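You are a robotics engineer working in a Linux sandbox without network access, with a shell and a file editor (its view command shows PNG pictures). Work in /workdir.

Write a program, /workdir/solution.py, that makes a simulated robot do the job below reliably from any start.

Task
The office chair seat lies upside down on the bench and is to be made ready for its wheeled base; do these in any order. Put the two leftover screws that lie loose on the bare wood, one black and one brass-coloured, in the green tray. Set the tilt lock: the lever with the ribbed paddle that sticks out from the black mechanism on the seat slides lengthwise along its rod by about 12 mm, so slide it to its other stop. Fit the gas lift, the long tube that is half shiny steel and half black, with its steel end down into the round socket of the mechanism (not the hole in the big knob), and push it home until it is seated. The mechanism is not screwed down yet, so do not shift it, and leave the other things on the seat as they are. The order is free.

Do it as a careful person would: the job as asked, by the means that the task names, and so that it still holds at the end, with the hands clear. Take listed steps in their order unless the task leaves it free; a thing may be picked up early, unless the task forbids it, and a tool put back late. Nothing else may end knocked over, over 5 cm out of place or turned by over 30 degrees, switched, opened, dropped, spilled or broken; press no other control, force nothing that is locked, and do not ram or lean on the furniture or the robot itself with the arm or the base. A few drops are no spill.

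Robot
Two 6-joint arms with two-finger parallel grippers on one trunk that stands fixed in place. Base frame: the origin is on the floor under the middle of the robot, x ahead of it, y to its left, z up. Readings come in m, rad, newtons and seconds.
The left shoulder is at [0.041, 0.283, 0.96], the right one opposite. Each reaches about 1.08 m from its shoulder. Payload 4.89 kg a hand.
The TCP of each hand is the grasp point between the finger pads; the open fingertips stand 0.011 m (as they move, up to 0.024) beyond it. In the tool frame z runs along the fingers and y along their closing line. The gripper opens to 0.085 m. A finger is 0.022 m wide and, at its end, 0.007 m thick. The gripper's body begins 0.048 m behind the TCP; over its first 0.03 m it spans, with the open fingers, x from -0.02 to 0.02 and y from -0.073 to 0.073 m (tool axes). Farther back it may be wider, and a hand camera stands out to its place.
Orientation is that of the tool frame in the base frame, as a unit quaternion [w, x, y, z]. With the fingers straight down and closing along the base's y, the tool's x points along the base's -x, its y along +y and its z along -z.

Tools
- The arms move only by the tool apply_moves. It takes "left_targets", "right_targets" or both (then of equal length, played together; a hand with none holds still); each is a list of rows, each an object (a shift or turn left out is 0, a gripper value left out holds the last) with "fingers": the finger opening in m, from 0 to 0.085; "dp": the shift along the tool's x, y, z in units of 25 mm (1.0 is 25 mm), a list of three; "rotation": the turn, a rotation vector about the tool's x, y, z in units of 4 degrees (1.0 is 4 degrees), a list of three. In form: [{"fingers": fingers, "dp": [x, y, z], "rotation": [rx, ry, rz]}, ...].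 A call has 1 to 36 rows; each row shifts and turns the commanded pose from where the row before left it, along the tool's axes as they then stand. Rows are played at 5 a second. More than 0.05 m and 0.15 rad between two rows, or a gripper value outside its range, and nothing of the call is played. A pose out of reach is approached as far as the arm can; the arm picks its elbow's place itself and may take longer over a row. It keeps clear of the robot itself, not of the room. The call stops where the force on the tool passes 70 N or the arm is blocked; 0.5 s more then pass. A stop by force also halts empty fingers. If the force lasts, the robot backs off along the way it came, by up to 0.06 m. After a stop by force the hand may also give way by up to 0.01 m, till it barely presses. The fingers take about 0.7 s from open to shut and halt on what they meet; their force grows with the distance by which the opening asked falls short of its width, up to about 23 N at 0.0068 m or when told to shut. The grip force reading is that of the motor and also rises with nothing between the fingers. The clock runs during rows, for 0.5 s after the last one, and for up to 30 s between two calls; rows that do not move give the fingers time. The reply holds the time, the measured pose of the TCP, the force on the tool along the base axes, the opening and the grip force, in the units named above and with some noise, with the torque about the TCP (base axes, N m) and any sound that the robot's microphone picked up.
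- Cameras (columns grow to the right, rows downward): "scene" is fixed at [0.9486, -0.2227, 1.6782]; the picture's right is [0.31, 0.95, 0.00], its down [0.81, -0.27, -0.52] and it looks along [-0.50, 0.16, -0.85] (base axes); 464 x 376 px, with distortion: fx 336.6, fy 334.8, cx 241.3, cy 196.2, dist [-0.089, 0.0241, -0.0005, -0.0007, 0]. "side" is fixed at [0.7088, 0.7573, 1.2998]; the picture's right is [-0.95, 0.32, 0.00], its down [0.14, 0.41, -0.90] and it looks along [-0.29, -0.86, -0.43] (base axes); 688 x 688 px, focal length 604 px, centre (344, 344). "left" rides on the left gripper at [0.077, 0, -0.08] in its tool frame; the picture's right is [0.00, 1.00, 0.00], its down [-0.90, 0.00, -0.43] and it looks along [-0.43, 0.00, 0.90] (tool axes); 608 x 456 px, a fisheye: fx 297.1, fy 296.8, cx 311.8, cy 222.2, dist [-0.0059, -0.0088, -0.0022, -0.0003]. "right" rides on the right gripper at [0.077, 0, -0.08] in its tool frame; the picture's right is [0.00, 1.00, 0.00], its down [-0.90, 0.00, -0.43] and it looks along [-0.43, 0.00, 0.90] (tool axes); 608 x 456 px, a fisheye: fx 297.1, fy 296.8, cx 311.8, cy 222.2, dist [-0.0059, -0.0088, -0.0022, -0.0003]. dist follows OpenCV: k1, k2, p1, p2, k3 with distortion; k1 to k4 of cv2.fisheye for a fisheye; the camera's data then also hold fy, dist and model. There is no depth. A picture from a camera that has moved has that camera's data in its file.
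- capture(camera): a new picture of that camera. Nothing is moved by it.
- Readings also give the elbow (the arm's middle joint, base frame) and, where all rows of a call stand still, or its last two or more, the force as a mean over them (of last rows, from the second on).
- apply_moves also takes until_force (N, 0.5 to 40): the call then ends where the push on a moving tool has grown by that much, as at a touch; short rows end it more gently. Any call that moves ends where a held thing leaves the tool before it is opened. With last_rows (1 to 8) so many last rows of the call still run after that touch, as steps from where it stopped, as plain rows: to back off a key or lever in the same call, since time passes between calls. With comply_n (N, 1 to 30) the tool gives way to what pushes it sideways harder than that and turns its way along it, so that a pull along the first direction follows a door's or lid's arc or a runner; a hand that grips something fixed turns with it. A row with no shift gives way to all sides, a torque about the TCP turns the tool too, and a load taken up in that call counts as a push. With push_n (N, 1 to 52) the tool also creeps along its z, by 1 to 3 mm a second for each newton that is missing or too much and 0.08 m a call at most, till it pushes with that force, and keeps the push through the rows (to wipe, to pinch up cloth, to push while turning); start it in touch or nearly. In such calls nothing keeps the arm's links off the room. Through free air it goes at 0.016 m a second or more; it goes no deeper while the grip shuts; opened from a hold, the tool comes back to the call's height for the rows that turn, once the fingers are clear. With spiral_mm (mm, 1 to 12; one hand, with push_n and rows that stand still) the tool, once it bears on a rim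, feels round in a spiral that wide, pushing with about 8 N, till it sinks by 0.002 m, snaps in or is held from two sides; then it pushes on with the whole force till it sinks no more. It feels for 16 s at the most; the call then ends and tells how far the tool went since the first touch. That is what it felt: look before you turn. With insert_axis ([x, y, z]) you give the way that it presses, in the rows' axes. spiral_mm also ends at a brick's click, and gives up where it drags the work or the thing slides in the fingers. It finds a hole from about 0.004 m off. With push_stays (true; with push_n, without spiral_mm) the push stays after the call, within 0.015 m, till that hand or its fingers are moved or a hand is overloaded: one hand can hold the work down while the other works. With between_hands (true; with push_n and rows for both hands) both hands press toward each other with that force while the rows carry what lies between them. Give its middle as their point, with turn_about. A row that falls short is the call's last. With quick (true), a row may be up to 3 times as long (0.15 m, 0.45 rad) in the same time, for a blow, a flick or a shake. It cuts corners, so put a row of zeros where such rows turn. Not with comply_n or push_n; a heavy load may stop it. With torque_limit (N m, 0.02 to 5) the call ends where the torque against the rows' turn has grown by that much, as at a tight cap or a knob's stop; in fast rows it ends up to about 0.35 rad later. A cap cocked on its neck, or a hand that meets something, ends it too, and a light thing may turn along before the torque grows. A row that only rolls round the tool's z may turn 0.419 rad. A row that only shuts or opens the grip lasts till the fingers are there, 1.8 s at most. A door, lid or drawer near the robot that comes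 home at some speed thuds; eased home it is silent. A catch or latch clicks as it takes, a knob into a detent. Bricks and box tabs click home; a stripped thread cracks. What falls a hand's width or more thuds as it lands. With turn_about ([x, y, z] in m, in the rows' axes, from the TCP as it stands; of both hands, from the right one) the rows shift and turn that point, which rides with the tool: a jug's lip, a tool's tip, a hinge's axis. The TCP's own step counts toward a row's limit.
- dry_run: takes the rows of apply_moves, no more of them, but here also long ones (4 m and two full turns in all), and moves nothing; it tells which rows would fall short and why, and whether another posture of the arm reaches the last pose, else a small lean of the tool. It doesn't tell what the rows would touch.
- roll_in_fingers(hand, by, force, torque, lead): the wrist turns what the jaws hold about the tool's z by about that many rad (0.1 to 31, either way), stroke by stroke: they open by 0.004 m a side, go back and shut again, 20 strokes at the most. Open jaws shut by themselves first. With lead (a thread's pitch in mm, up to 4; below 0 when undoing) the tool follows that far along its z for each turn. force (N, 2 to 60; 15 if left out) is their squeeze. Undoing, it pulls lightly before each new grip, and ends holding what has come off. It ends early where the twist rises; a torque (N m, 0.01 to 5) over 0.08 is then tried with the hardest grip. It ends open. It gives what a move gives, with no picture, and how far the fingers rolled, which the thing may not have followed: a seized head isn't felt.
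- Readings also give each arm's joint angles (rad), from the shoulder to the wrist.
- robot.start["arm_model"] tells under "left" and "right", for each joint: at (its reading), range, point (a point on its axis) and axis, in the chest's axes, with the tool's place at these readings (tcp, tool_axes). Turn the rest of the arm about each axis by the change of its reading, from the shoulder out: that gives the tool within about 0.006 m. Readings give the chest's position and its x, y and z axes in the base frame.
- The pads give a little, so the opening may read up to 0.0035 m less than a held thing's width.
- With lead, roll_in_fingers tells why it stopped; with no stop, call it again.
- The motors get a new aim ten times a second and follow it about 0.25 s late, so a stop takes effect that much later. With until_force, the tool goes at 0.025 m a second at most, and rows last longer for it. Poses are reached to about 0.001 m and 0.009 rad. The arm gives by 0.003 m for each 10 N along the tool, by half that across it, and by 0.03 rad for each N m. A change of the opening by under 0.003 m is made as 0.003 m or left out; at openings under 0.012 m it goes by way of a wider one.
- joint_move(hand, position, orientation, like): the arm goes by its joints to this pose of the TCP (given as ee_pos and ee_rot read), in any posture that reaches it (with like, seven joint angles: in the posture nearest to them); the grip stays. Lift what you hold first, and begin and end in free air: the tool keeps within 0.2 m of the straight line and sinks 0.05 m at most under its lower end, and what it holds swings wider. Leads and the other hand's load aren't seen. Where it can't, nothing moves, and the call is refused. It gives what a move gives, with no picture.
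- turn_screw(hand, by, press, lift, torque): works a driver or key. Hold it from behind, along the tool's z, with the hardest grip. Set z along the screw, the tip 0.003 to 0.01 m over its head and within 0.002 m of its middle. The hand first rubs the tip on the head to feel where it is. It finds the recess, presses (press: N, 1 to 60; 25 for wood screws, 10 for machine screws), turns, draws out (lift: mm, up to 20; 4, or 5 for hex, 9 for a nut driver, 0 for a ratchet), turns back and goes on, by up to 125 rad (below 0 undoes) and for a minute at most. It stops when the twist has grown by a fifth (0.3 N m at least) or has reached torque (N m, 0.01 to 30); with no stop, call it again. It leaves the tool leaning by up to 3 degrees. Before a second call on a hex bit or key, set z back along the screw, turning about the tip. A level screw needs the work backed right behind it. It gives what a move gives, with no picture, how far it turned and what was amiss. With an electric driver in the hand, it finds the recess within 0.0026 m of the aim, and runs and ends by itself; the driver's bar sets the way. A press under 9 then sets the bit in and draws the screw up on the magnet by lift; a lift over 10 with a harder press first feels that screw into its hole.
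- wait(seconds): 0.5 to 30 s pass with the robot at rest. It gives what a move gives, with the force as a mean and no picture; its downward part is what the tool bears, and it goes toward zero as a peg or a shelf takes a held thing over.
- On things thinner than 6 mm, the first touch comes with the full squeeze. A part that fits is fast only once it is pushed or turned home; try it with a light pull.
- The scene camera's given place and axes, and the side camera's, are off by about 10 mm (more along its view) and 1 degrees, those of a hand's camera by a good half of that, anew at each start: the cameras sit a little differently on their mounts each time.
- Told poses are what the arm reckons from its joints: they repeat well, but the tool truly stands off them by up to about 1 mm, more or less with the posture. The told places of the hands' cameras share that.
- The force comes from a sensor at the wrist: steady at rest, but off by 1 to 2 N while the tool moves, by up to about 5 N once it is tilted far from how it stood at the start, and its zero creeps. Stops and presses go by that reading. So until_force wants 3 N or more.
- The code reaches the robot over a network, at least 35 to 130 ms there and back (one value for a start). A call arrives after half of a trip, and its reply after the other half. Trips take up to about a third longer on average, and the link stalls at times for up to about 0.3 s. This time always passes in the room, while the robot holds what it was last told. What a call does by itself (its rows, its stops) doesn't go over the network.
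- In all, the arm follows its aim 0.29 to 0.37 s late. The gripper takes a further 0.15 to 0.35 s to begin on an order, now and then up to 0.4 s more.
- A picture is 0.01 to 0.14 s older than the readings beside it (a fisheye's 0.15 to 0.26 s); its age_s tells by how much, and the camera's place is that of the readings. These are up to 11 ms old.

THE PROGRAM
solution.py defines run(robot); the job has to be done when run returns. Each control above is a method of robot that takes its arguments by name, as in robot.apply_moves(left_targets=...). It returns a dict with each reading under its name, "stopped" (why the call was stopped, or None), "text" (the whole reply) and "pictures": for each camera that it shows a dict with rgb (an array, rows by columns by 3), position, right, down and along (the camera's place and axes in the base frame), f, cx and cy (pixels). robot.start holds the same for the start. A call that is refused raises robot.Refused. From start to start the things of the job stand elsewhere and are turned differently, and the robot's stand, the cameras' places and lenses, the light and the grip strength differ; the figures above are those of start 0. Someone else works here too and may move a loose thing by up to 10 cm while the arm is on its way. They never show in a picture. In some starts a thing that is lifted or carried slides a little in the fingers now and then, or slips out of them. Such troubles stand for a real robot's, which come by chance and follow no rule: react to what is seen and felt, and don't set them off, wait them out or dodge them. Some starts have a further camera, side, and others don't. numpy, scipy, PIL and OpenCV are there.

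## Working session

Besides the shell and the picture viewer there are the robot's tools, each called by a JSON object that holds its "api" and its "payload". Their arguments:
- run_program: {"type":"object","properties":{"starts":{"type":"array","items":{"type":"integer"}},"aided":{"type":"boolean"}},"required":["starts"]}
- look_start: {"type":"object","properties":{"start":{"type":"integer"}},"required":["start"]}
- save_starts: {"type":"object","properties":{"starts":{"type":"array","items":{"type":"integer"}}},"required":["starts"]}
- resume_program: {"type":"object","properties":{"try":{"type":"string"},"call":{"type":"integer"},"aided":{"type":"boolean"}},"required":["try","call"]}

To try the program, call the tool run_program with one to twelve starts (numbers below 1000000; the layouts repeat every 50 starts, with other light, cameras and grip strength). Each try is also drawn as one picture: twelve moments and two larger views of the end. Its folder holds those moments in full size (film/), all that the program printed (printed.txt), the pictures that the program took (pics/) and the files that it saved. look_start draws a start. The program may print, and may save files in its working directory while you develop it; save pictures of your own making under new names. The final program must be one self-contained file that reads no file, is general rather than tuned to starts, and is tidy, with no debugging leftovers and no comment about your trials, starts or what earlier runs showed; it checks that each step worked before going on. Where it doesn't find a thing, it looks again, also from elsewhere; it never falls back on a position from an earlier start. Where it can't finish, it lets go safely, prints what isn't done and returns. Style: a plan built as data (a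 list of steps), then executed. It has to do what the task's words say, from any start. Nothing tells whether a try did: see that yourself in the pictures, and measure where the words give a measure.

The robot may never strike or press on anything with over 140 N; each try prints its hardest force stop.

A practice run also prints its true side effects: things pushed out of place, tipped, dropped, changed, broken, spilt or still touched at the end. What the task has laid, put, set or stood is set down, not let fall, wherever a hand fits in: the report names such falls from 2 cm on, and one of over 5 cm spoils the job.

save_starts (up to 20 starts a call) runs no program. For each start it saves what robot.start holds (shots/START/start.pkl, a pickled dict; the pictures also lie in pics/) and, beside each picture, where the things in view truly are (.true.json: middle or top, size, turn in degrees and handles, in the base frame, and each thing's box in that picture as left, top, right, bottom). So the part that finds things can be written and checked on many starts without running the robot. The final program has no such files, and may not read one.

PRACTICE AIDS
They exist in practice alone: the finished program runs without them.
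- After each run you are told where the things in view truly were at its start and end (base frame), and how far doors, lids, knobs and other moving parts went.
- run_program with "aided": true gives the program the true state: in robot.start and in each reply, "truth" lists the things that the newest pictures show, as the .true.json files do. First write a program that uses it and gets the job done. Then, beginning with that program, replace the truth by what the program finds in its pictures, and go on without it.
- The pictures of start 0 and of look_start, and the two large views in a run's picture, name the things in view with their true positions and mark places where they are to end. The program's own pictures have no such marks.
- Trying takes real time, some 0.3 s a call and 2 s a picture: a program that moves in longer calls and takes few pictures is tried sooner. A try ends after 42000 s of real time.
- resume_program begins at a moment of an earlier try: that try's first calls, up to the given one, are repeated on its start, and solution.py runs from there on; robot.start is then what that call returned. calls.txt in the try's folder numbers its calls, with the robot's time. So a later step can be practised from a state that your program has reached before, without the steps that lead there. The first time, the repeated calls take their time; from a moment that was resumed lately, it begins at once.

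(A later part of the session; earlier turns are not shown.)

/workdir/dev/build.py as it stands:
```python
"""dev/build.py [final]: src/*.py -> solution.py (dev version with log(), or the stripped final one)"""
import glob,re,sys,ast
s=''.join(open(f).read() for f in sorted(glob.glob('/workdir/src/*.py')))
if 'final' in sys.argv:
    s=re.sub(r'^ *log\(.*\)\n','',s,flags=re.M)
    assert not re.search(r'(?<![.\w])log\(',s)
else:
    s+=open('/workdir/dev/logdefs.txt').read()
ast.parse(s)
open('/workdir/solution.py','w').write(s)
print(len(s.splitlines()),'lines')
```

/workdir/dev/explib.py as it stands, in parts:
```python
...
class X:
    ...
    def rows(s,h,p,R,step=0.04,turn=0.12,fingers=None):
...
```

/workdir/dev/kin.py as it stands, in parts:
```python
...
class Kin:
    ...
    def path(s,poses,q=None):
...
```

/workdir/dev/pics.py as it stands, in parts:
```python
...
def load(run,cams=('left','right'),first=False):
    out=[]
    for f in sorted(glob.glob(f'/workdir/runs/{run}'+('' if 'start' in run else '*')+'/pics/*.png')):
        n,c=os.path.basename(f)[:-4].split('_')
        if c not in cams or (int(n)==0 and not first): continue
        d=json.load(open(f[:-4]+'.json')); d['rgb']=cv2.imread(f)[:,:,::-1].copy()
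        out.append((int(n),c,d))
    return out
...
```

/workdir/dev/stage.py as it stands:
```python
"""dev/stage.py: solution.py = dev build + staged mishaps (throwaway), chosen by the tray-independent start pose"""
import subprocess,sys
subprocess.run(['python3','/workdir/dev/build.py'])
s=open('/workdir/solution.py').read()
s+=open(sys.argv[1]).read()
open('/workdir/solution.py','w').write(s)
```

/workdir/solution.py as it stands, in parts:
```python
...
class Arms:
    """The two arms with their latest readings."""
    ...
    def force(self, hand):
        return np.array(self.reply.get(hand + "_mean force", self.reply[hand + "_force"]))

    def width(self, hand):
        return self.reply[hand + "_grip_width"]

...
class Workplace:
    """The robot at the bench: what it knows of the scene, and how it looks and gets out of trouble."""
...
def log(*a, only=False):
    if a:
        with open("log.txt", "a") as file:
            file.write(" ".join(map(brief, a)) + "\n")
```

{"api": "resume_program", "payload": {"try": "049_start4907", "call": 126}}

```text
start 4907: the program ran to its end; ended at 550 s after 163 calls; force stops 0; side effects: none; picture: runs/050_start4907/film.png
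truly, at the start (base frame, m): extra long blackened cross-head screw middle [0.415, -0.035, 0.754], turned -90.0 degrees; green parts tray middle [0.319, -0.203, 0.762], turned -74.0 degrees; brass-coloured cross-head screw middle [0.382, 0.048, 0.764], turned -109.0 degrees; tilt housing middle [0.782, -0.053, 0.856], turned to -0.0 degrees (shut 0.0, open 14.0); scrap of clear wrapping film middle [0.566, -0.225, 0.83], its own corners [[0.546, -0.188, 0.825], [0.536, -0.257, 0.825], [0.585, -0.259, 0.825], [0.594, -0.201, 0.825]], 87% lying open; tilt tension knob middle [0.74, -0.047, 0.911], turned to 360.0 degrees (shut 0.0, open 1080.0); black screwdriver middle [0.643, -0.17, 0.838], turned -147.0 degrees; cross-head screw middle [0.615, -0.265, 0.815], turned -90.0 degrees; long cross-head screw middle [0.656, -0.008, 0.829], turned -37.0 degrees; cross-head screw middle [0.654, -0.031, 0.829], turned -62.0 degrees; cross-head screw middle [0.665, -0.037, 0.829], turned -78.0 degrees; cross-head screw middle [0.708, 0.14, 0.815], turned -90.0 degrees; washer middle [0.669, -0.049, 0.826], turned -90.0 degrees; cross-head screw middle [0.759, 0.063, 0.829], turned 62.0 degrees; cross-head screw middle [0.754, 0.042, 0.829], turned 18.0 degrees; cross-head screw middle [0.773, 0.04, 0.829], turned -11.0 degrees
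truly, at the end (base frame, m): extra long blackened cross-head screw middle [0.313, -0.184, 0.758], turned -58.0 degrees; green parts tray middle [0.319, -0.203, 0.762], turned -74.0 degrees; brass-coloured cross-head screw middle [0.33, -0.214, 0.759], turned 124.0 degrees; tilt lock slide of the height lever middle [0.842, 0.002, 0.861], slid to 0.012 (shut 0.0, open 0.012); tilt housing middle [0.781, -0.053, 0.856], turned to -0.0 degrees (shut 0.0, open 14.0); cross-head screw middle [0.524, 0.574, 0.758], turned 174.0 degrees; cross-head screw middle [0.513, 0.6, 0.758], turned -82.0 degrees; cross-head screw middle [0.551, 0.577, 0.758], turned -54.0 degrees; cross-head screw middle [0.518, 0.624, 0.758], turned -126.0 degrees; red screw tray middle [0.53, 0.61, 0.762], turned -90.0 degrees; cross-head screw middle [0.542, 0.618, 0.758], turned 140.0 degrees; cross-head screw middle [0.513, 0.642, 0.758], turned -114.0 degrees; driver bit middle [0.64, 0.612, 0.77], turned to 0.0 degrees (shut 0.0, open 360.0); cross-head screw middle [0.615, -0.265, 0.815], turned -90.0 degrees; scrap of clear wrapping film middle [0.566, -0.225, 0.83], its own corners [[0.546, -0.188, 0.825], [0.536, -0.257, 0.825], [0.585, -0.26, 0.825], [0.594, -0.201, 0.825]], 86% lying open; blue washer tray middle [0.53, 0.77, 0.762], turned -90.0 degrees
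truly, parts that move: tilt housing turns from 0 (shut) to 14 (open) degrees: -0 at the start, -0 to -0 on the way, -0 at the end; tilt tension knob turns from 0 (shut) to 1080 (open) degrees: 360 at the start, 360 to 360 on the way, 360 at the end; gas lift sleeve turns from 0 (shut) to 360 (open) degrees: 0 at the start, -0.1 to 0 on the way, -0 at the end; height lever turns from 0 (shut) to 25 (open) degrees: -0 at the start, -0 to -0 on the way, -0 at the end; gas lift release pin slides from 0 (shut) to 7 (open) mm: -0 at the start, -0 to -0 on the way, -0 at the end; driver bit turns from 0 (shut) to 360 (open) degrees: 0 at the start, 0 to 0 on the way, 0 at the end; screw-in key slides from 0 (shut) to 3 (open) mm: -0 at the start, -0 to -0 on the way, -0 at the end; screw-out key slides from 0 (shut) to 3 (open) mm: -0 at the start, -0 to -0 on the way, -0 at the end
all done
```

```bash
cd /workdir && cp solution.py v/sol_050.py && rm -rf v/src_050 && cp -r src v/src_050 && cat > dev/st5.py <<'EOF'


# staged: lift only, up to standing in the socket; the fingers are loosened for a moment once
_plan = make_plan
def make_plan(place):
    p = _plan(place)
    return p[2:4] + p[5:]
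_play = Arms.play
_carry = Workplace.carry
_state = {"n": 0, "now": False}
def _staged_carry(self, path, **options):
    _state["n"] += 1
    _state["now"] = _state["n"] == _state["leg"][0]
    return _carry(self, path, **options)
Workplace.carry = _staged_carry
def _staged(self, rows, rest=3, **options):
    if _state["now"]:
        _state["now"] = False
        own = [dict(r) for r in rows["left"]]
        k = min(int(len(own) * _state["leg"][1]), len(own) - 3)
        own[k]["fingers"] = 0.055
        own[k + 1]["fingers"] = 0.0
        log("STAGED loosening at row", k, "of", len(own))
        out = _play(self, {"left": own}, rest, **options)
        _play(self, {"left": [{"fingers": 0.0}]}, 5)
        log("regripped", self.force("left"), self.width("left"))
        return out
    return _play(self, rows, rest, **options)
Arms.play = _staged
_run = run
def run(robot):
    _state["leg"] = [(1, 0.2), (1, 0.4), (1, 0.6), (1, 0.8), (3, 0.3), (3, 0.85), (4, 0.3), (5, 0.5)][int(abs(robot.start["left_ee_pos"][0]) * 1e4) % 8]
    print("staged", _state["leg"])
    _run(robot)
EOF
python3 dev/stage.py dev/st5.py && dev/py - <<'EOF'
import pickle,os
G={}
for s in range(50):
    p=f'/workdir/shots/{s}/start.pkl'
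    if os.path.exists(p):
        d=pickle.load(open(p,'rb')); G.setdefault(int(abs(d['left_ee_pos'][0])*1e4)%8,[]).append(s)
print(sorted(G.items()))
EOF
```

```text
1480 lines
[(0, [3, 11, 18, 28, 30]), (1, [5, 8, 17, 31]), (2, [2, 4, 7, 15, 22, 24, 25]), (3, [9, 16, 23, 26, 32]), (4, [21, 33]), (5, [1, 12, 13, 20, 29]), (7, [0, 6, 10, 14, 19, 27, 34])]
```

{"api": "run_program", "payload": {"starts": [11,8,2,9,21,12,6]}}

```text
start 11: the program ran to its end; ended at 335 s after 157 calls; force stops 0; side effects: none; picture: runs/051_start11/film.png
truly, at the start (base frame, m): extra long blackened cross-head screw middle [0.465, -0.085, 0.754], turned -90.0 degrees; green parts tray middle [0.283, -0.283, 0.762], turned 82.0 degrees; brass-coloured cross-head screw middle [0.433, -0.12, 0.764], turned -45.0 degrees; tilt housing middle [0.832, -0.103, 0.856], turned to -0.0 degrees (shut 0.0, open 14.0); scrap of clear wrapping film middle [0.616, -0.275, 0.83], its own corners [[0.596, -0.238, 0.825], [0.586, -0.307, 0.825], [0.635, -0.309, 0.825], [0.644, -0.251, 0.825]], 87% lying open; cross-head screw middle [0.665, -0.315, 0.815], turned -90.0 degrees; left front armrest thread middle [0.625, 0.1, 0.79], slid to -0.0 (shut 0.0, open 0.0); black screwdriver middle [0.693, -0.22, 0.838], turned -147.0 degrees; long cross-head screw middle [0.706, -0.058, 0.829], turned -37.0 degrees; cross-head screw middle [0.799, -0.324, 0.815], turned -90.0 degrees; cross-head screw middle [0.704, -0.081, 0.829], turned -62.0 degrees; tilt tension knob middle [0.79, -0.097, 0.911], turned to 360.0 degrees (shut 0.0, open 1080.0); cross-head screw middle [0.758, 0.09, 0.815], turned -90.0 degrees; cross-head screw middle [0.715, -0.087, 0.829], turned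 -78.0 degrees; height lever middle [0.874, -0.315, 0.87], turned to -0.0 degrees (shut 0.0, open 25.0); gas lift middle [0.535, 0.216, 0.775], turned 90.0 degrees
truly, at the end (base frame, m): extra long blackened cross-head screw middle [0.465, -0.085, 0.754], turned -90.0 degrees; green parts tray middle [0.283, -0.283, 0.762], turned 82.0 degrees; brass-coloured cross-head screw middle [0.433, -0.12, 0.764], turned -45.0 degrees; tilt lock slide of the height lever middle [0.892, -0.061, 0.861], slid to 0.0 (shut 0.0, open 0.012); tilt housing middle [0.831, -0.103, 0.856], turned to -0.0 degrees (shut 0.0, open 14.0); cross-head screw middle [0.563, 0.55, 0.758], turned -82.0 degrees; cross-head screw middle [0.574, 0.524, 0.758], turned 174.0 degrees; cross-head screw middle [0.568, 0.574, 0.758], turned -126.0 degrees; red screw tray middle [0.58, 0.56, 0.762], turned -90.0 degrees; cross-head screw middle [0.592, 0.568, 0.758], turned 140.0 degrees; cross-head screw middle [0.601, 0.527, 0.758], turned -54.0 degrees; scrap of clear wrapping film middle [0.616, -0.275, 0.83], its own corners [[0.596, -0.238, 0.825], [0.586, -0.307, 0.825], [0.636, -0.31, 0.825], [0.644, -0.251, 0.825]], 86% lying open; screw-in key middle [0.69, 0.632, 0.791], slid to -0.0 (shut 0.0, open 0.003); driver bit middle [0.69, 0.562, 0.77], turned to 0.0 degrees (shut 0.0, open 360.0); screw-out key middle [0.69, 0.658, 0.791], slid to -0.0 (shut 0.0, open 0.003); blue washer tray middle [0.58, 0.72, 0.762], turned -90.0 degrees
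truly, parts that move: tilt housing turns from 0 (shut) to 14 (open) degrees: -0 at the start, -0 to -0 on the way, -0 at the end; left front armrest thread slides from 0 (shut) to 0 (open) mm: -0 at the start, -0 to -0 on the way, -0 at the end; tilt tension knob turns from 0 (shut) to 1080 (open) degrees: 360 at the start, 360 to 360 on the way, 360 at the end; height lever turns from 0 (shut) to 25 (open) degrees: -0 at the start, -0 to -0 on the way, -0 at the end; gas lift sleeve turns from 0 (shut) to 360 (open) degrees: 0 at the start, 0 to 0.2 on the way, 0.1 at the end; sliding end of the gas lift slides from 0 (shut) to 85 (open) mm: 0.5 at the start, 0.3 to 0.5 on the way, 0.5 at the end; tilt lock slide of the height lever slides from 0 (shut) to 12 (open) mm: 0 at the start, 0 to 0 on the way, 0 at the end; front right plate thread slides from 0 (shut) to 0 (open) mm: -0 at the start, -0 to -0 on the way, -0 at the end
staged (1, 0.2)
stand the gas lift in the socket: the gas lift's sleeve is not in the fingers
all done

start 8: the program ran to its end; ended at 419 s after 207 calls; force stops 0; side effects: none; picture: runs/051_start8/film.png
truly, at the start (base frame, m): extra long blackened cross-head screw middle [0.415, -0.085, 0.754], turned -90.0 degrees; green parts tray middle [0.301, -0.273, 0.762], turned -65.0 degrees; brass-coloured cross-head screw middle [0.339, 0.144, 0.764], turned 158.0 degrees; tilt housing middle [0.782, -0.103, 0.856], turned to -0.0 degrees (shut 0.0, open 14.0); scrap of clear wrapping film middle [0.566, -0.275, 0.83], its own corners [[0.546, -0.238, 0.825], [0.536, -0.307, 0.825], [0.585, -0.309, 0.825], [0.594, -0.251, 0.825]], 87% lying open; black screwdriver middle [0.643, -0.22, 0.838], turned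 -147.0 degrees; cross-head screw middle [0.615, -0.315, 0.815], turned -90.0 degrees; tilt tension knob middle [0.74, -0.097, 0.911], turned to 360.0 degrees (shut 0.0, open 1080.0); cross-head screw middle [0.708, 0.09, 0.815], turned -90.0 degrees; washer middle [0.669, -0.099, 0.826], turned -90.0 degrees; cross-head screw middle [0.654, -0.081, 0.829], turned -62.0 degrees; cross-head screw middle [0.665, -0.087, 0.829], turned -78.0 degrees; long cross-head screw middle [0.656, -0.058, 0.829], turned -37.0 degrees; gas lift middle [0.485, 0.216, 0.775], turned 90.0 degrees; gas lift sleeve middle [0.629, 0.216, 0.775], turned to 0.0 degrees (shut 0.0, open 360.0); cross-head screw middle [0.759, 0.013, 0.829], turned 62.0 degrees
truly, at the end (base frame, m): extra long blackened cross-head screw middle [0.415, -0.085, 0.754], turned -90.0 degrees; green parts tray middle [0.301, -0.273, 0.762], turned -65.0 degrees; brass-coloured cross-head screw middle [0.339, 0.144, 0.764], turned 158.0 degrees; tilt lock slide of the height lever middle [0.842, -0.061, 0.861], slid to 0.0 (shut 0.0, open 0.012); tilt housing middle [0.782, -0.103, 0.856], turned to -0.0 degrees (shut 0.0, open 14.0); red screw tray middle [0.53, 0.56, 0.762], turned -90.0 degrees; screw-in key middle [0.64, 0.632, 0.791], slid to -0.0 (shut 0.0, open 0.003); driver bit middle [0.64, 0.562, 0.77], turned to 0.0 degrees (shut 0.0, open 360.0); scrap of clear wrapping film middle [0.566, -0.275, 0.83], its own corners [[0.546, -0.238, 0.825], [0.536, -0.307, 0.825], [0.585, -0.309, 0.825], [0.594, -0.251, 0.825]], 86% lying open; screw-out key middle [0.64, 0.658, 0.791], slid to -0.0 (shut 0.0, open 0.003); cross-head screw middle [0.615, -0.315, 0.815], turned -90.0 degrees; blue washer tray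 middle [0.53, 0.72, 0.762], turned -90.0 degrees; cordless screwdriver middle [0.64, 0.675, 0.77], turned 180.0 degrees; cross-head screw middle [0.749, -0.324, 0.815], turned -90.0 degrees
truly, parts that move: tilt housing turns from 0 (shut) to 14 (open) degrees: -0 at the start, -0 to -0 on the way, -0 at the end; tilt tension knob turns from 0 (shut) to 1080 (open) degrees: 360 at the start, 360 to 360 on the way, 360 at the end; gas lift sleeve turns from 0 (shut) to 360 (open) degrees: 0 at the start, -0.1 to 0.2 on the way, 0.2 at the end; sliding end of the gas lift slides from 0 (shut) to 85 (open) mm: 0.5 at the start, 0.3 to 0.6 on the way, 0.5 at the end; height lever turns from 0 (shut) to 25 (open) degrees: -0 at the start, -0 to -0 on the way, -0 at the end; left front armrest thread slides from 0 (shut) to 0 (open) mm: -0 at the start, -0 to -0 on the way, -0 at the end; front right plate thread slides from 0 (shut) to 0 (open) mm: -0 at the start, -0 to -0 on the way, -0 at the end; gas lift release pin slides from 0 (shut) to 7 (open) mm: -0 at the start, -0 to -0 on the way, -0 at the end
staged (1, 0.4)
stand the gas lift in the socket: the gas lift's sleeve is not in the fingers
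stand the gas lift in the socket: the gas lift's sleeve is not in the fingers
all done

start 2: the program ran to its end; ended at 193 s after 91 calls; force stops 0; side effects: none; picture: runs/051_start2/film.png
truly, at the start (base frame, m): extra long blackened cross-head screw middle [0.515, -0.035, 0.754], turned -90.0 degrees; green parts tray middle [0.335, -0.119, 0.762], turned 105.0 degrees; brass-coloured cross-head screw middle [0.538, 0.224, 0.764], turned -10.0 degrees; tilt housing middle [0.882, -0.053, 0.856], turned to -0.0 degrees (shut 0.0, open 14.0); scrap of clear wrapping film middle [0.666, -0.225, 0.83], its own corners [[0.646, -0.188, 0.825], [0.636, -0.257, 0.825], [0.685, -0.259, 0.825], [0.694, -0.201, 0.825]], 87% lying open; cross-head screw middle [0.715, -0.265, 0.815], turned -90.0 degrees; black screwdriver middle [0.743, -0.17, 0.838], turned -147.0 degrees; gas lift middle [0.585, 0.266, 0.775], turned 90.0 degrees; height lever middle [0.924, -0.265, 0.87], turned to -0.0 degrees (shut 0.0, open 25.0); tilt tension knob middle [0.84, -0.047, 0.911], turned to 360.0 degrees (shut 0.0, open 1080.0); gas lift sleeve middle [0.729, 0.266, 0.775], turned to 0.0 degrees (shut 0.0, open 360.0); washer middle [0.769, -0.049, 0.826], turned -90.0 degrees; cross-head screw middle [0.765, -0.037, 0.829], turned -78.0 degrees; cross-head screw middle [0.754, -0.031, 0.829], turned -62.0 degrees; cross-head screw middle [0.808, 0.14, 0.815], turned -90.0 degrees
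truly, at the end (base frame, m): extra long blackened cross-head screw middle [0.515, -0.035, 0.754], turned -90.0 degrees; green parts tray middle [0.335, -0.119, 0.762], turned 105.0 degrees; brass-coloured cross-head screw middle [0.538, 0.224, 0.764], turned -10.0 degrees; tilt lock slide of the height lever middle [0.942, -0.011, 0.861], slid to 0.0 (shut 0.0, open 0.012); tilt housing middle [0.881, -0.053, 0.856], turned to -0.0 degrees (shut 0.0, open 14.0); cross-head screw middle [0.624, 0.574, 0.758], turned 174.0 degrees; cross-head screw middle [0.613, 0.6, 0.758], turned -82.0 degrees; red screw tray middle [0.63, 0.61, 0.762], turned -90.0 degrees; scrap of clear wrapping film middle [0.666, -0.225, 0.83], its own corners [[0.646, -0.188, 0.825], [0.636, -0.257, 0.825], [0.685, -0.259, 0.825], [0.694, -0.201, 0.825]], 87% lying open
truly, parts that move: tilt housing turns from 0 (shut) to 14 (open) degrees: -0 at the start, -0 to -0 on the way, -0 at the end; height lever turns from 0 (shut) to 25 (open) degrees: -0 at the start, -0 to -0 on the way, -0 at the end; tilt tension knob turns from 0 (shut) to 1080 (open) degrees: 360 at the start, 360 to 360 on the way, 360 at the end; gas lift sleeve turns from 0 (shut) to 360 (open) degrees: 0 at the start, 0 to 0.1 on the way, 0.1 at the end; gas lift release pin slides from 0 (shut) to 7 (open) mm: -0 at the start, -0 to -0 on the way, -0 at the end; left front armrest thread slides from 0 (shut) to 0 (open) mm: -0 at the start, -0 to -0 on the way, -0 at the end; right bench drawer slides from 0 (shut) to 330 (open) mm: 0 at the start, 0 to 0 on the way, 0 at the end; tilt lock slide of the height lever slides from 0 (shut) to 12 (open) mm: 0 at the start, 0 to 0 on the way, 0 at the end
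staged (1, 0.6)
all done

start 9: the program ran to its end; ended at 178 s after 89 calls; force stops 0; side effects: none; picture: runs/051_start9/film.png
truly, at the start (base frame, m): extra long blackened cross-head screw middle [0.415, -0.035, 0.754], turned -90.0 degrees; green parts tray middle [0.273, -0.045, 0.762], turned 139.0 degrees; brass-coloured cross-head screw middle [0.48, -0.015, 0.764], turned -105.0 degrees; tilt housing middle [0.782, -0.053, 0.856], turned to -0.0 degrees (shut 0.0, open 14.0); scrap of clear wrapping film middle [0.566, -0.225, 0.83], its own corners [[0.546, -0.188, 0.825], [0.536, -0.257, 0.825], [0.585, -0.259, 0.825], [0.594, -0.201, 0.825]], 87% lying open; cross-head screw middle [0.615, -0.265, 0.815], turned -90.0 degrees; cross-head screw middle [0.708, 0.14, 0.815], turned -90.0 degrees; long cross-head screw middle [0.656, -0.008, 0.829], turned -37.0 degrees; gas lift middle [0.485, 0.266, 0.775], turned 90.0 degrees; tilt tension knob middle [0.74, -0.047, 0.911], turned to 360.0 degrees (shut 0.0, open 1080.0); gas lift sleeve middle [0.629, 0.266, 0.775], turned to 0.0 degrees (shut 0.0, open 360.0); cross-head screw middle [0.654, -0.031, 0.829], turned -62.0 degrees; cross-head screw middle [0.665, -0.037, 0.829], turned -78.0 degrees; cross-head screw middle [0.759, 0.063, 0.829], turned 62.0 degrees; black screwdriver middle [0.643, -0.17, 0.838], turned -147.0 degrees; cross-head screw middle [0.754, 0.042, 0.829], turned 18.0 degrees
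truly, at the end (base frame, m): extra long blackened cross-head screw middle [0.415, -0.035, 0.754], turned -90.0 degrees; green parts tray middle [0.273, -0.045, 0.762], turned 139.0 degrees; brass-coloured cross-head screw middle [0.48, -0.015, 0.764], turned -105.0 degrees; tilt housing middle [0.782, -0.053, 0.856], turned to -0.0 degrees (shut 0.0, open 14.0); cross-head screw middle [0.615, -0.265, 0.815], turned -90.0 degrees; scrap of clear wrapping film middle [0.566, -0.225, 0.83], its own corners [[0.546, -0.188, 0.825], [0.536, -0.257, 0.825], [0.585, -0.259, 0.825], [0.594, -0.201, 0.825]], 87% lying open
truly, parts that move: tilt housing turns from 0 (shut) to 14 (open) degrees: -0 at the start, -0 to -0 on the way, -0 at the end; tilt tension knob turns from 0 (shut) to 1080 (open) degrees: 360 at the start, 360 to 360 on the way, 360 at the end; gas lift sleeve turns from 0 (shut) to 360 (open) degrees: 0 at the start, -0.2 to 0 on the way, -0.2 at the end; sliding end of the gas lift slides from 0 (shut) to 85 (open) mm: 0.5 at the start, 0.3 to 0.5 on the way, 0.3 at the end; height lever turns from 0 (shut) to 25 (open) degrees: -0 at the start, -0 to -0 on the way, -0 at the end; left front armrest thread slides from 0 (shut) to 0 (open) mm: -0 at the start, -0 to -0 on the way, -0 at the end; tilt lock slide of the height lever slides from 0 (shut) to 12 (open) mm: 0 at the start, 0 to 0 on the way, 0 at the end; right rear armrest thread slides from 0 (shut) to 0 (open) mm: -0 at the start, -0 to -0 on the way, -0 at the end
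staged (1, 0.8)
all done

start 21: the program ran to its end; ended at 360 s after 182 calls; force stops 0; side effects: none; picture: runs/051_start21/film.png
truly, at the start (base frame, m): extra long blackened cross-head screw middle [0.465, 0.015, 0.754], turned -90.0 degrees; green parts tray middle [0.469, -0.162, 0.762], turned -106.0 degrees; brass-coloured cross-head screw middle [0.356, 0.158, 0.764], turned 101.0 degrees; tilt housing middle [0.832, -0.003, 0.856], turned to -0.0 degrees (shut 0.0, open 14.0); cross-head screw middle [0.665, -0.215, 0.815], turned -90.0 degrees; scrap of clear wrapping film middle [0.616, -0.175, 0.83], its own corners [[0.596, -0.138, 0.825], [0.586, -0.207, 0.825], [0.635, -0.209, 0.825], [0.644, -0.151, 0.825]], 87% lying open; long cross-head screw middle [0.706, 0.042, 0.829], turned -37.0 degrees; cross-head screw middle [0.704, 0.019, 0.829], turned -62.0 degrees; gas lift middle [0.535, 0.316, 0.775], turned 90.0 degrees; cross-head screw middle [0.799, -0.224, 0.815], turned -90.0 degrees; tilt tension knob middle [0.79, 0.003, 0.911], turned to 360.0 degrees (shut 0.0, open 1080.0); cross-head screw middle [0.715, 0.013, 0.829], turned -78.0 degrees; cross-head screw middle [0.758, 0.19, 0.815], turned -90.0 degrees; height lever middle [0.874, -0.215, 0.87], turned to -0.0 degrees (shut 0.0, open 25.0); washer middle [0.719, 0.001, 0.826], turned -90.0 degrees; black screwdriver middle [0.693, -0.12, 0.838], turned -147.0 degrees
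truly, at the end (base frame, m): extra long blackened cross-head screw middle [0.465, 0.015, 0.754], turned -90.0 degrees; green parts tray middle [0.469, -0.162, 0.762], turned -106.0 degrees; brass-coloured cross-head screw middle [0.356, 0.158, 0.764], turned 101.0 degrees; tilt housing middle [0.832, -0.003, 0.856], turned to -0.0 degrees (shut 0.0, open 14.0); cross-head screw middle [0.574, 0.624, 0.758], turned 174.0 degrees; red screw tray middle [0.58, 0.66, 0.762], turned -90.0 degrees
truly, parts that move: tilt housing turns from 0 (shut) to 14 (open) degrees: -0 at the start, -0 to -0 on the way, -0 at the end; tilt tension knob turns from 0 (shut) to 1080 (open) degrees: 360 at the start, 360 to 360 on the way, 360 at the end; height lever turns from 0 (shut) to 25 (open) degrees: -0 at the start, -0 to -0 on the way, -0 at the end; gas lift sleeve turns from 0 (shut) to 360 (open) degrees: 0 at the start, 0 to 0.4 on the way, 0.4 at the end; sliding end of the gas lift slides from 0 (shut) to 85 (open) mm: 0.5 at the start, 0 to 0.5 on the way, 0.1 at the end; left front armrest thread slides from 0 (shut) to 0 (open) mm: -0 at the start, -0 to -0 on the way, -0 at the end; gas lift release pin slides from 0 (shut) to 7 (open) mm: -0 at the start, -0 to -0 on the way, -0 at the end; right bench drawer slides from 0 (shut) to 330 (open) mm: 0 at the start, 0 to 0 on the way, 0 at the end
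staged (3, 0.3)
stand the gas lift in the socket: the left hand did not get to [0.498 0.314 1.166] (stopped in row 12 (left hand): the held thing left the tool; the commanded pose is now the measured one)
all done

start 12: the program ran to its end; ended at 309 s after 145 calls; force stops 0; side effects: none; picture: runs/051_start12/film.png
truly, at the start (base frame, m): extra long blackened cross-head screw middle [0.415, 0.015, 0.754], turned -90.0 degrees; green parts tray middle [0.345, -0.11, 0.762], turned -90.0 degrees; brass-coloured cross-head screw middle [0.438, 0.159, 0.764], turned -88.0 degrees; tilt housing middle [0.782, -0.003, 0.856], turned to -0.0 degrees (shut 0.0, open 14.0); cross-head screw middle [0.708, 0.19, 0.815], turned -90.0 degrees; tilt tension knob middle [0.74, 0.003, 0.911], turned to 360.0 degrees (shut 0.0, open 1080.0); cross-head screw middle [0.615, -0.215, 0.815], turned -90.0 degrees; scrap of clear wrapping film middle [0.566, -0.175, 0.83], its own corners [[0.546, -0.138, 0.825], [0.536, -0.207, 0.825], [0.585, -0.209, 0.825], [0.594, -0.151, 0.825]], 87% lying open; long cross-head screw middle [0.656, 0.042, 0.829], turned -37.0 degrees; left front armrest thread middle [0.575, 0.2, 0.79], slid to -0.0 (shut 0.0, open 0.0); cross-head screw middle [0.759, 0.113, 0.829], turned 62.0 degrees; height lever middle [0.824, -0.215, 0.87], turned to -0.0 degrees (shut 0.0, open 25.0); cross-head screw middle [0.654, 0.019, 0.829], turned -62.0 degrees; cross-head screw middle [0.754, 0.092, 0.829], turned 18.0 degrees; cross-head screw middle [0.749, -0.224, 0.815], turned -90.0 degrees; cross-head screw middle [0.665, 0.013, 0.829], turned -78.0 degrees
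truly, at the end (base frame, m): extra long blackened cross-head screw middle [0.415, 0.015, 0.754], turned -90.0 degrees; green parts tray middle [0.345, -0.11, 0.762], turned -90.0 degrees; brass-coloured cross-head screw middle [0.438, 0.159, 0.764], turned -88.0 degrees; tilt housing middle [0.782, -0.004, 0.856], turned to -0.0 degrees (shut 0.0, open 14.0); red screw tray middle [0.53, 0.66, 0.762], turned -90.0 degrees; cross-head screw middle [0.615, -0.215, 0.815], turned -90.0 degrees; scrap of clear wrapping film middle [0.566, -0.175, 0.83], its own corners [[0.546, -0.138, 0.825], [0.536, -0.207, 0.825], [0.585, -0.209, 0.825], [0.594, -0.151, 0.825]], 87% lying open; jaw of the blue line peg middle [0.755, -0.796, 0.902], turned to 7.5 degrees (shut 0.0, open 22.0)
truly, parts that move: tilt housing turns from 0 (shut) to 14 (open) degrees: -0 at the start, -0 to -0 on the way, -0 at the end; tilt tension knob turns from 0 (shut) to 1080 (open) degrees: 360 at the start, 360 to 360 on the way, 360 at the end; left front armrest thread slides from 0 (shut) to 0 (open) mm: -0 at the start, -0 to -0 on the way, -0 at the end; height lever turns from 0 (shut) to 25 (open) degrees: -0 at the start, -0 to -0 on the way, -0 at the end; gas lift sleeve turns from 0 (shut) to 360 (open) degrees: 0 at the start, 0 to 0 on the way, -0 at the end; sliding end of the gas lift slides from 0 (shut) to 85 (open) mm: 0.5 at the start, 0.1 to 0.5 on the way, 0.1 at the end; right rear armrest thread slides from 0 (shut) to 0 (open) mm: -0 at the start, -0 to -0 on the way, -0 at the end; gas lift release pin slides from 0 (shut) to 7 (open) mm: -0 at the start, -0 to -0 on the way, -0 at the end
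staged (3, 0.85)
stand the gas lift in the socket: the gas lift is not seen to be held near its middle
all done

start 6: the program ran to its end; ended at 195 s after 96 calls; force stops 0; side effects: none; picture: runs/051_start6/film.png
truly, at the start (base frame, m): extra long blackened cross-head screw middle [0.465, 0.015, 0.754], turned -90.0 degrees; green parts tray middle [0.418, -0.071, 0.762], turned -176.0 degrees; brass-coloured cross-head screw middle [0.316, 0.173, 0.764], turned 178.0 degrees; tilt housing middle [0.832, -0.003, 0.856], turned to -0.0 degrees (shut 0.0, open 14.0); scrap of clear wrapping film middle [0.616, -0.175, 0.83], its own corners [[0.596, -0.138, 0.825], [0.586, -0.207, 0.825], [0.635, -0.209, 0.825], [0.644, -0.151, 0.825]], 87% lying open; cross-head screw middle [0.665, -0.215, 0.815], turned -90.0 degrees; black screwdriver middle [0.693, -0.12, 0.838], turned -147.0 degrees; cross-head screw middle [0.799, -0.224, 0.815], turned -90.0 degrees; height lever middle [0.874, -0.215, 0.87], turned to -0.0 degrees (shut 0.0, open 25.0); left front armrest thread middle [0.625, 0.2, 0.79], slid to -0.0 (shut 0.0, open 0.0); gas lift middle [0.535, 0.316, 0.775], turned 90.0 degrees; tilt tension knob middle [0.79, 0.003, 0.911], turned to 360.0 degrees (shut 0.0, open 1080.0); washer middle [0.719, 0.001, 0.826], turned -90.0 degrees; gas lift sleeve middle [0.679, 0.316, 0.775], turned to 0.0 degrees (shut 0.0, open 360.0); cross-head screw middle [0.758, 0.19, 0.815], turned -90.0 degrees; cross-head screw middle [0.715, 0.013, 0.829], turned -78.0 degrees
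truly, at the end (base frame, m): extra long blackened cross-head screw middle [0.465, 0.015, 0.754], turned -90.0 degrees; green parts tray middle [0.418, -0.071, 0.762], turned -176.0 degrees; brass-coloured cross-head screw middle [0.316, 0.173, 0.764], turned 178.0 degrees; tilt housing middle [0.832, -0.003, 0.856], turned to -0.0 degrees (shut 0.0, open 14.0); red screw tray middle [0.58, 0.66, 0.762], turned -90.0 degrees; driver bit middle [0.69, 0.662, 0.77], turned to 0.0 degrees (shut 0.0, open 360.0); screw-in key middle [0.69, 0.732, 0.791], slid to -0.0 (shut 0.0, open 0.003)
truly, parts that move: tilt housing turns from 0 (shut) to 14 (open) degrees: -0 at the start, -0 to -0 on the way, -0 at the end; height lever turns from 0 (shut) to 25 (open) degrees: -0 at the start, -0 to -0 on the way, -0 at the end; left front armrest thread slides from 0 (shut) to 0 (open) mm: -0 at the start, -0 to -0 on the way, -0 at the end; tilt tension knob turns from 0 (shut) to 1080 (open) degrees: 360 at the start, 360 to 360 on the way, 360 at the end; gas lift sleeve turns from 0 (shut) to 360 (open) degrees: 0 at the start, 0 to 0 on the way, 0 at the end; right rear armrest thread slides from 0 (shut) to 0 (open) mm: -0 at the start, -0 to -0 on the way, -0 at the end; gas lift release pin slides from 0 (shut) to 7 (open) mm: -0 at the start, -0 to -0 on the way, -0 at the end; right bench drawer slides from 0 (shut) to 330 (open) mm: 0 at the start, 0 to 0 on the way, 0 at the end
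staged (5, 0.5)
all done
```

```bash
cd /workdir && ls runs | tail -20 && cat runs/051_start21/log.txt | tail -80
```

```text
049_start4105
049_start4211
049_start4316
049_start4423
049_start4528
049_start4630
049_start47
049_start4734
049_start48
049_start4841
049_start49
049_start4907
050_start4907
051_start11
051_start12
051_start2
051_start21
051_start6
051_start8
051_start9
== stand the gas lift in the socket
scene 0.7504 ([0.47 -0.162 0.7754] 74.2 0.8505) ([0.5905 0.315 0.7754] 0.8 0.7769) ([0.8695 -0.005 0.8784] -5 0.9382) {black:([0.4655 0.0145 0.7554] 18 False 0.7851) brass:([0.356 0.157 0.7764] 0 True 0.7494)}
way [0.4975 0.3137 1] 0.8
lift close ([0.591 0.3155 0.7754] -8.882e-16 0.6313) [0.5 0.5 0] [0.6125 0.3153 0.7754]
taken 0.0504
held -0.0005 0.4352
held 0.0035 0.784
held 0.0025 0.7382
STAGED loosening at row 3 of 10
heard: thud
stopped: stopped in row 4 (left hand): the force on the tool changed by as much as was asked; the commanded pose now lies on the row's line, as far along as the tool got 80.4 [0.5674 0.2936 1.093] [0.4499 -0.5198 1.08] 0.0549 0.0852
regripped [-1.46 1.1 -2.47] 0.048
held 0.0175 0.07041
heard: thud
stopped: stopped in row 12 (left hand): the held thing left the tool; the commanded pose is now the measured one 87.1 [0.4975 0.3136 1.242] [0.4495 -0.5201 1.08] 0 0.0852
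TROUBLE Trouble the left hand did not get to [0.498 0.314 1.166] (stopped in row 12 (left hand): the held thing left the tool; the commanded pose is now the measured one)
== stand the gas lift in the socket
scene 0.75 ([0.47 -0.162 0.775] 74.2 0.8574) ([0.3396 0.4794 0.775] 144.2 0.5875) ([0.8695 -0.005 0.878] -5 0.9481) {black:([0.4655 0.0145 0.755] 18 False 0.7909) brass:([0.356 0.157 0.776] 0 True 0.735)}
drag (([0.3639 0.4618 0.784] [0.8111 -0.585 0 -0.585 -0.8111 0 0 0 -1]) [0.0526 0.073 0])
lift close ([0.3396 0.4789 0.775] 144.2 0.4791) [0 -0.5 0] [0.3639 0.4618 0.784]
taken 0.0272
dragged [51.82 72.15 -0.5154] 0.0272 [-2.39 -2.63 0.54]
scene 0.7504 ([0.47 -0.162 0.7754] 74.2 0.8497) ([0.3909 0.5503 0.7754] 144.2 0.7121) ([0.8695 -0.005 0.8784] -6 0.9178) {black:([0.4645 0.0145 0.7554] 18 False 0.7928) brass:([0.3565 0.157 0.7764] 0 True 0.7289)}
way [0.5069 0.4667 1] -37
lift close ([0.3899 0.5503 0.7754] 143.4 0.5049) [-1.021 -0.0283 0] [0.373 0.5632 0.7754]
taken 0.0504
held -0.001 0.552
held 0.0035 0.8102
held 0.0035 0.795
held -0.002 0.7828
held -0.002 0.8271
held -0.0025 0.8304
held -0.002 0.8372
tube [0.684 0.4051 -2.5] [0 0 1] 0.4513 (([-1 0.2 0] 0.7931) ([0.4 -1.6 0] 0.7459))
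socket [0.8705 -0.0036 0.8784] tip [0.8696 -0.0038 0.9206]
miss [-0.4447 0.2687 -4.303]
miss [0.2553 -0.3313 -0.1033]
miss [-0.2447 0.0687 0.1967]
stopped: stopped in row 18 (left hand): the force on the tool changed by as much as was asked; the commanded pose now lies on the row's line, as far along as the tool got 312.6 [0.8703 -0.0047 1.074] [0.8511 -0.1052 1.029] 0.0504 0.0852
held 0.0005 0.8514
entered [0 0 0] [0.2447 -0.2687 -31.5] -8.22
== push the gas lift home
press 0.003 -1.02 0.03169
press 0.001208 3.21 0.03249
heard: snap
steel 0.0276 [-0.64 1.09 1.37] [-0.25 1.73 2.62]
press -0.002284 1.02 0.0313
press -0.003 -6.37 0.0313
press -0.003 -14.09 0.03119
pulled -14.09 0.03119
press 0.003 -10.85 0.03119
press 0.003 -3.43 0.03119
press 0.001372 2.99 0.0312
press -0.001196 2.46 0.0312
press -0.000984 0.56 0.0312
== let go of the gas lift
standing [0.0047 0.0144 0.9999] 0.4899
== take the right hand away
== take the left hand away
```

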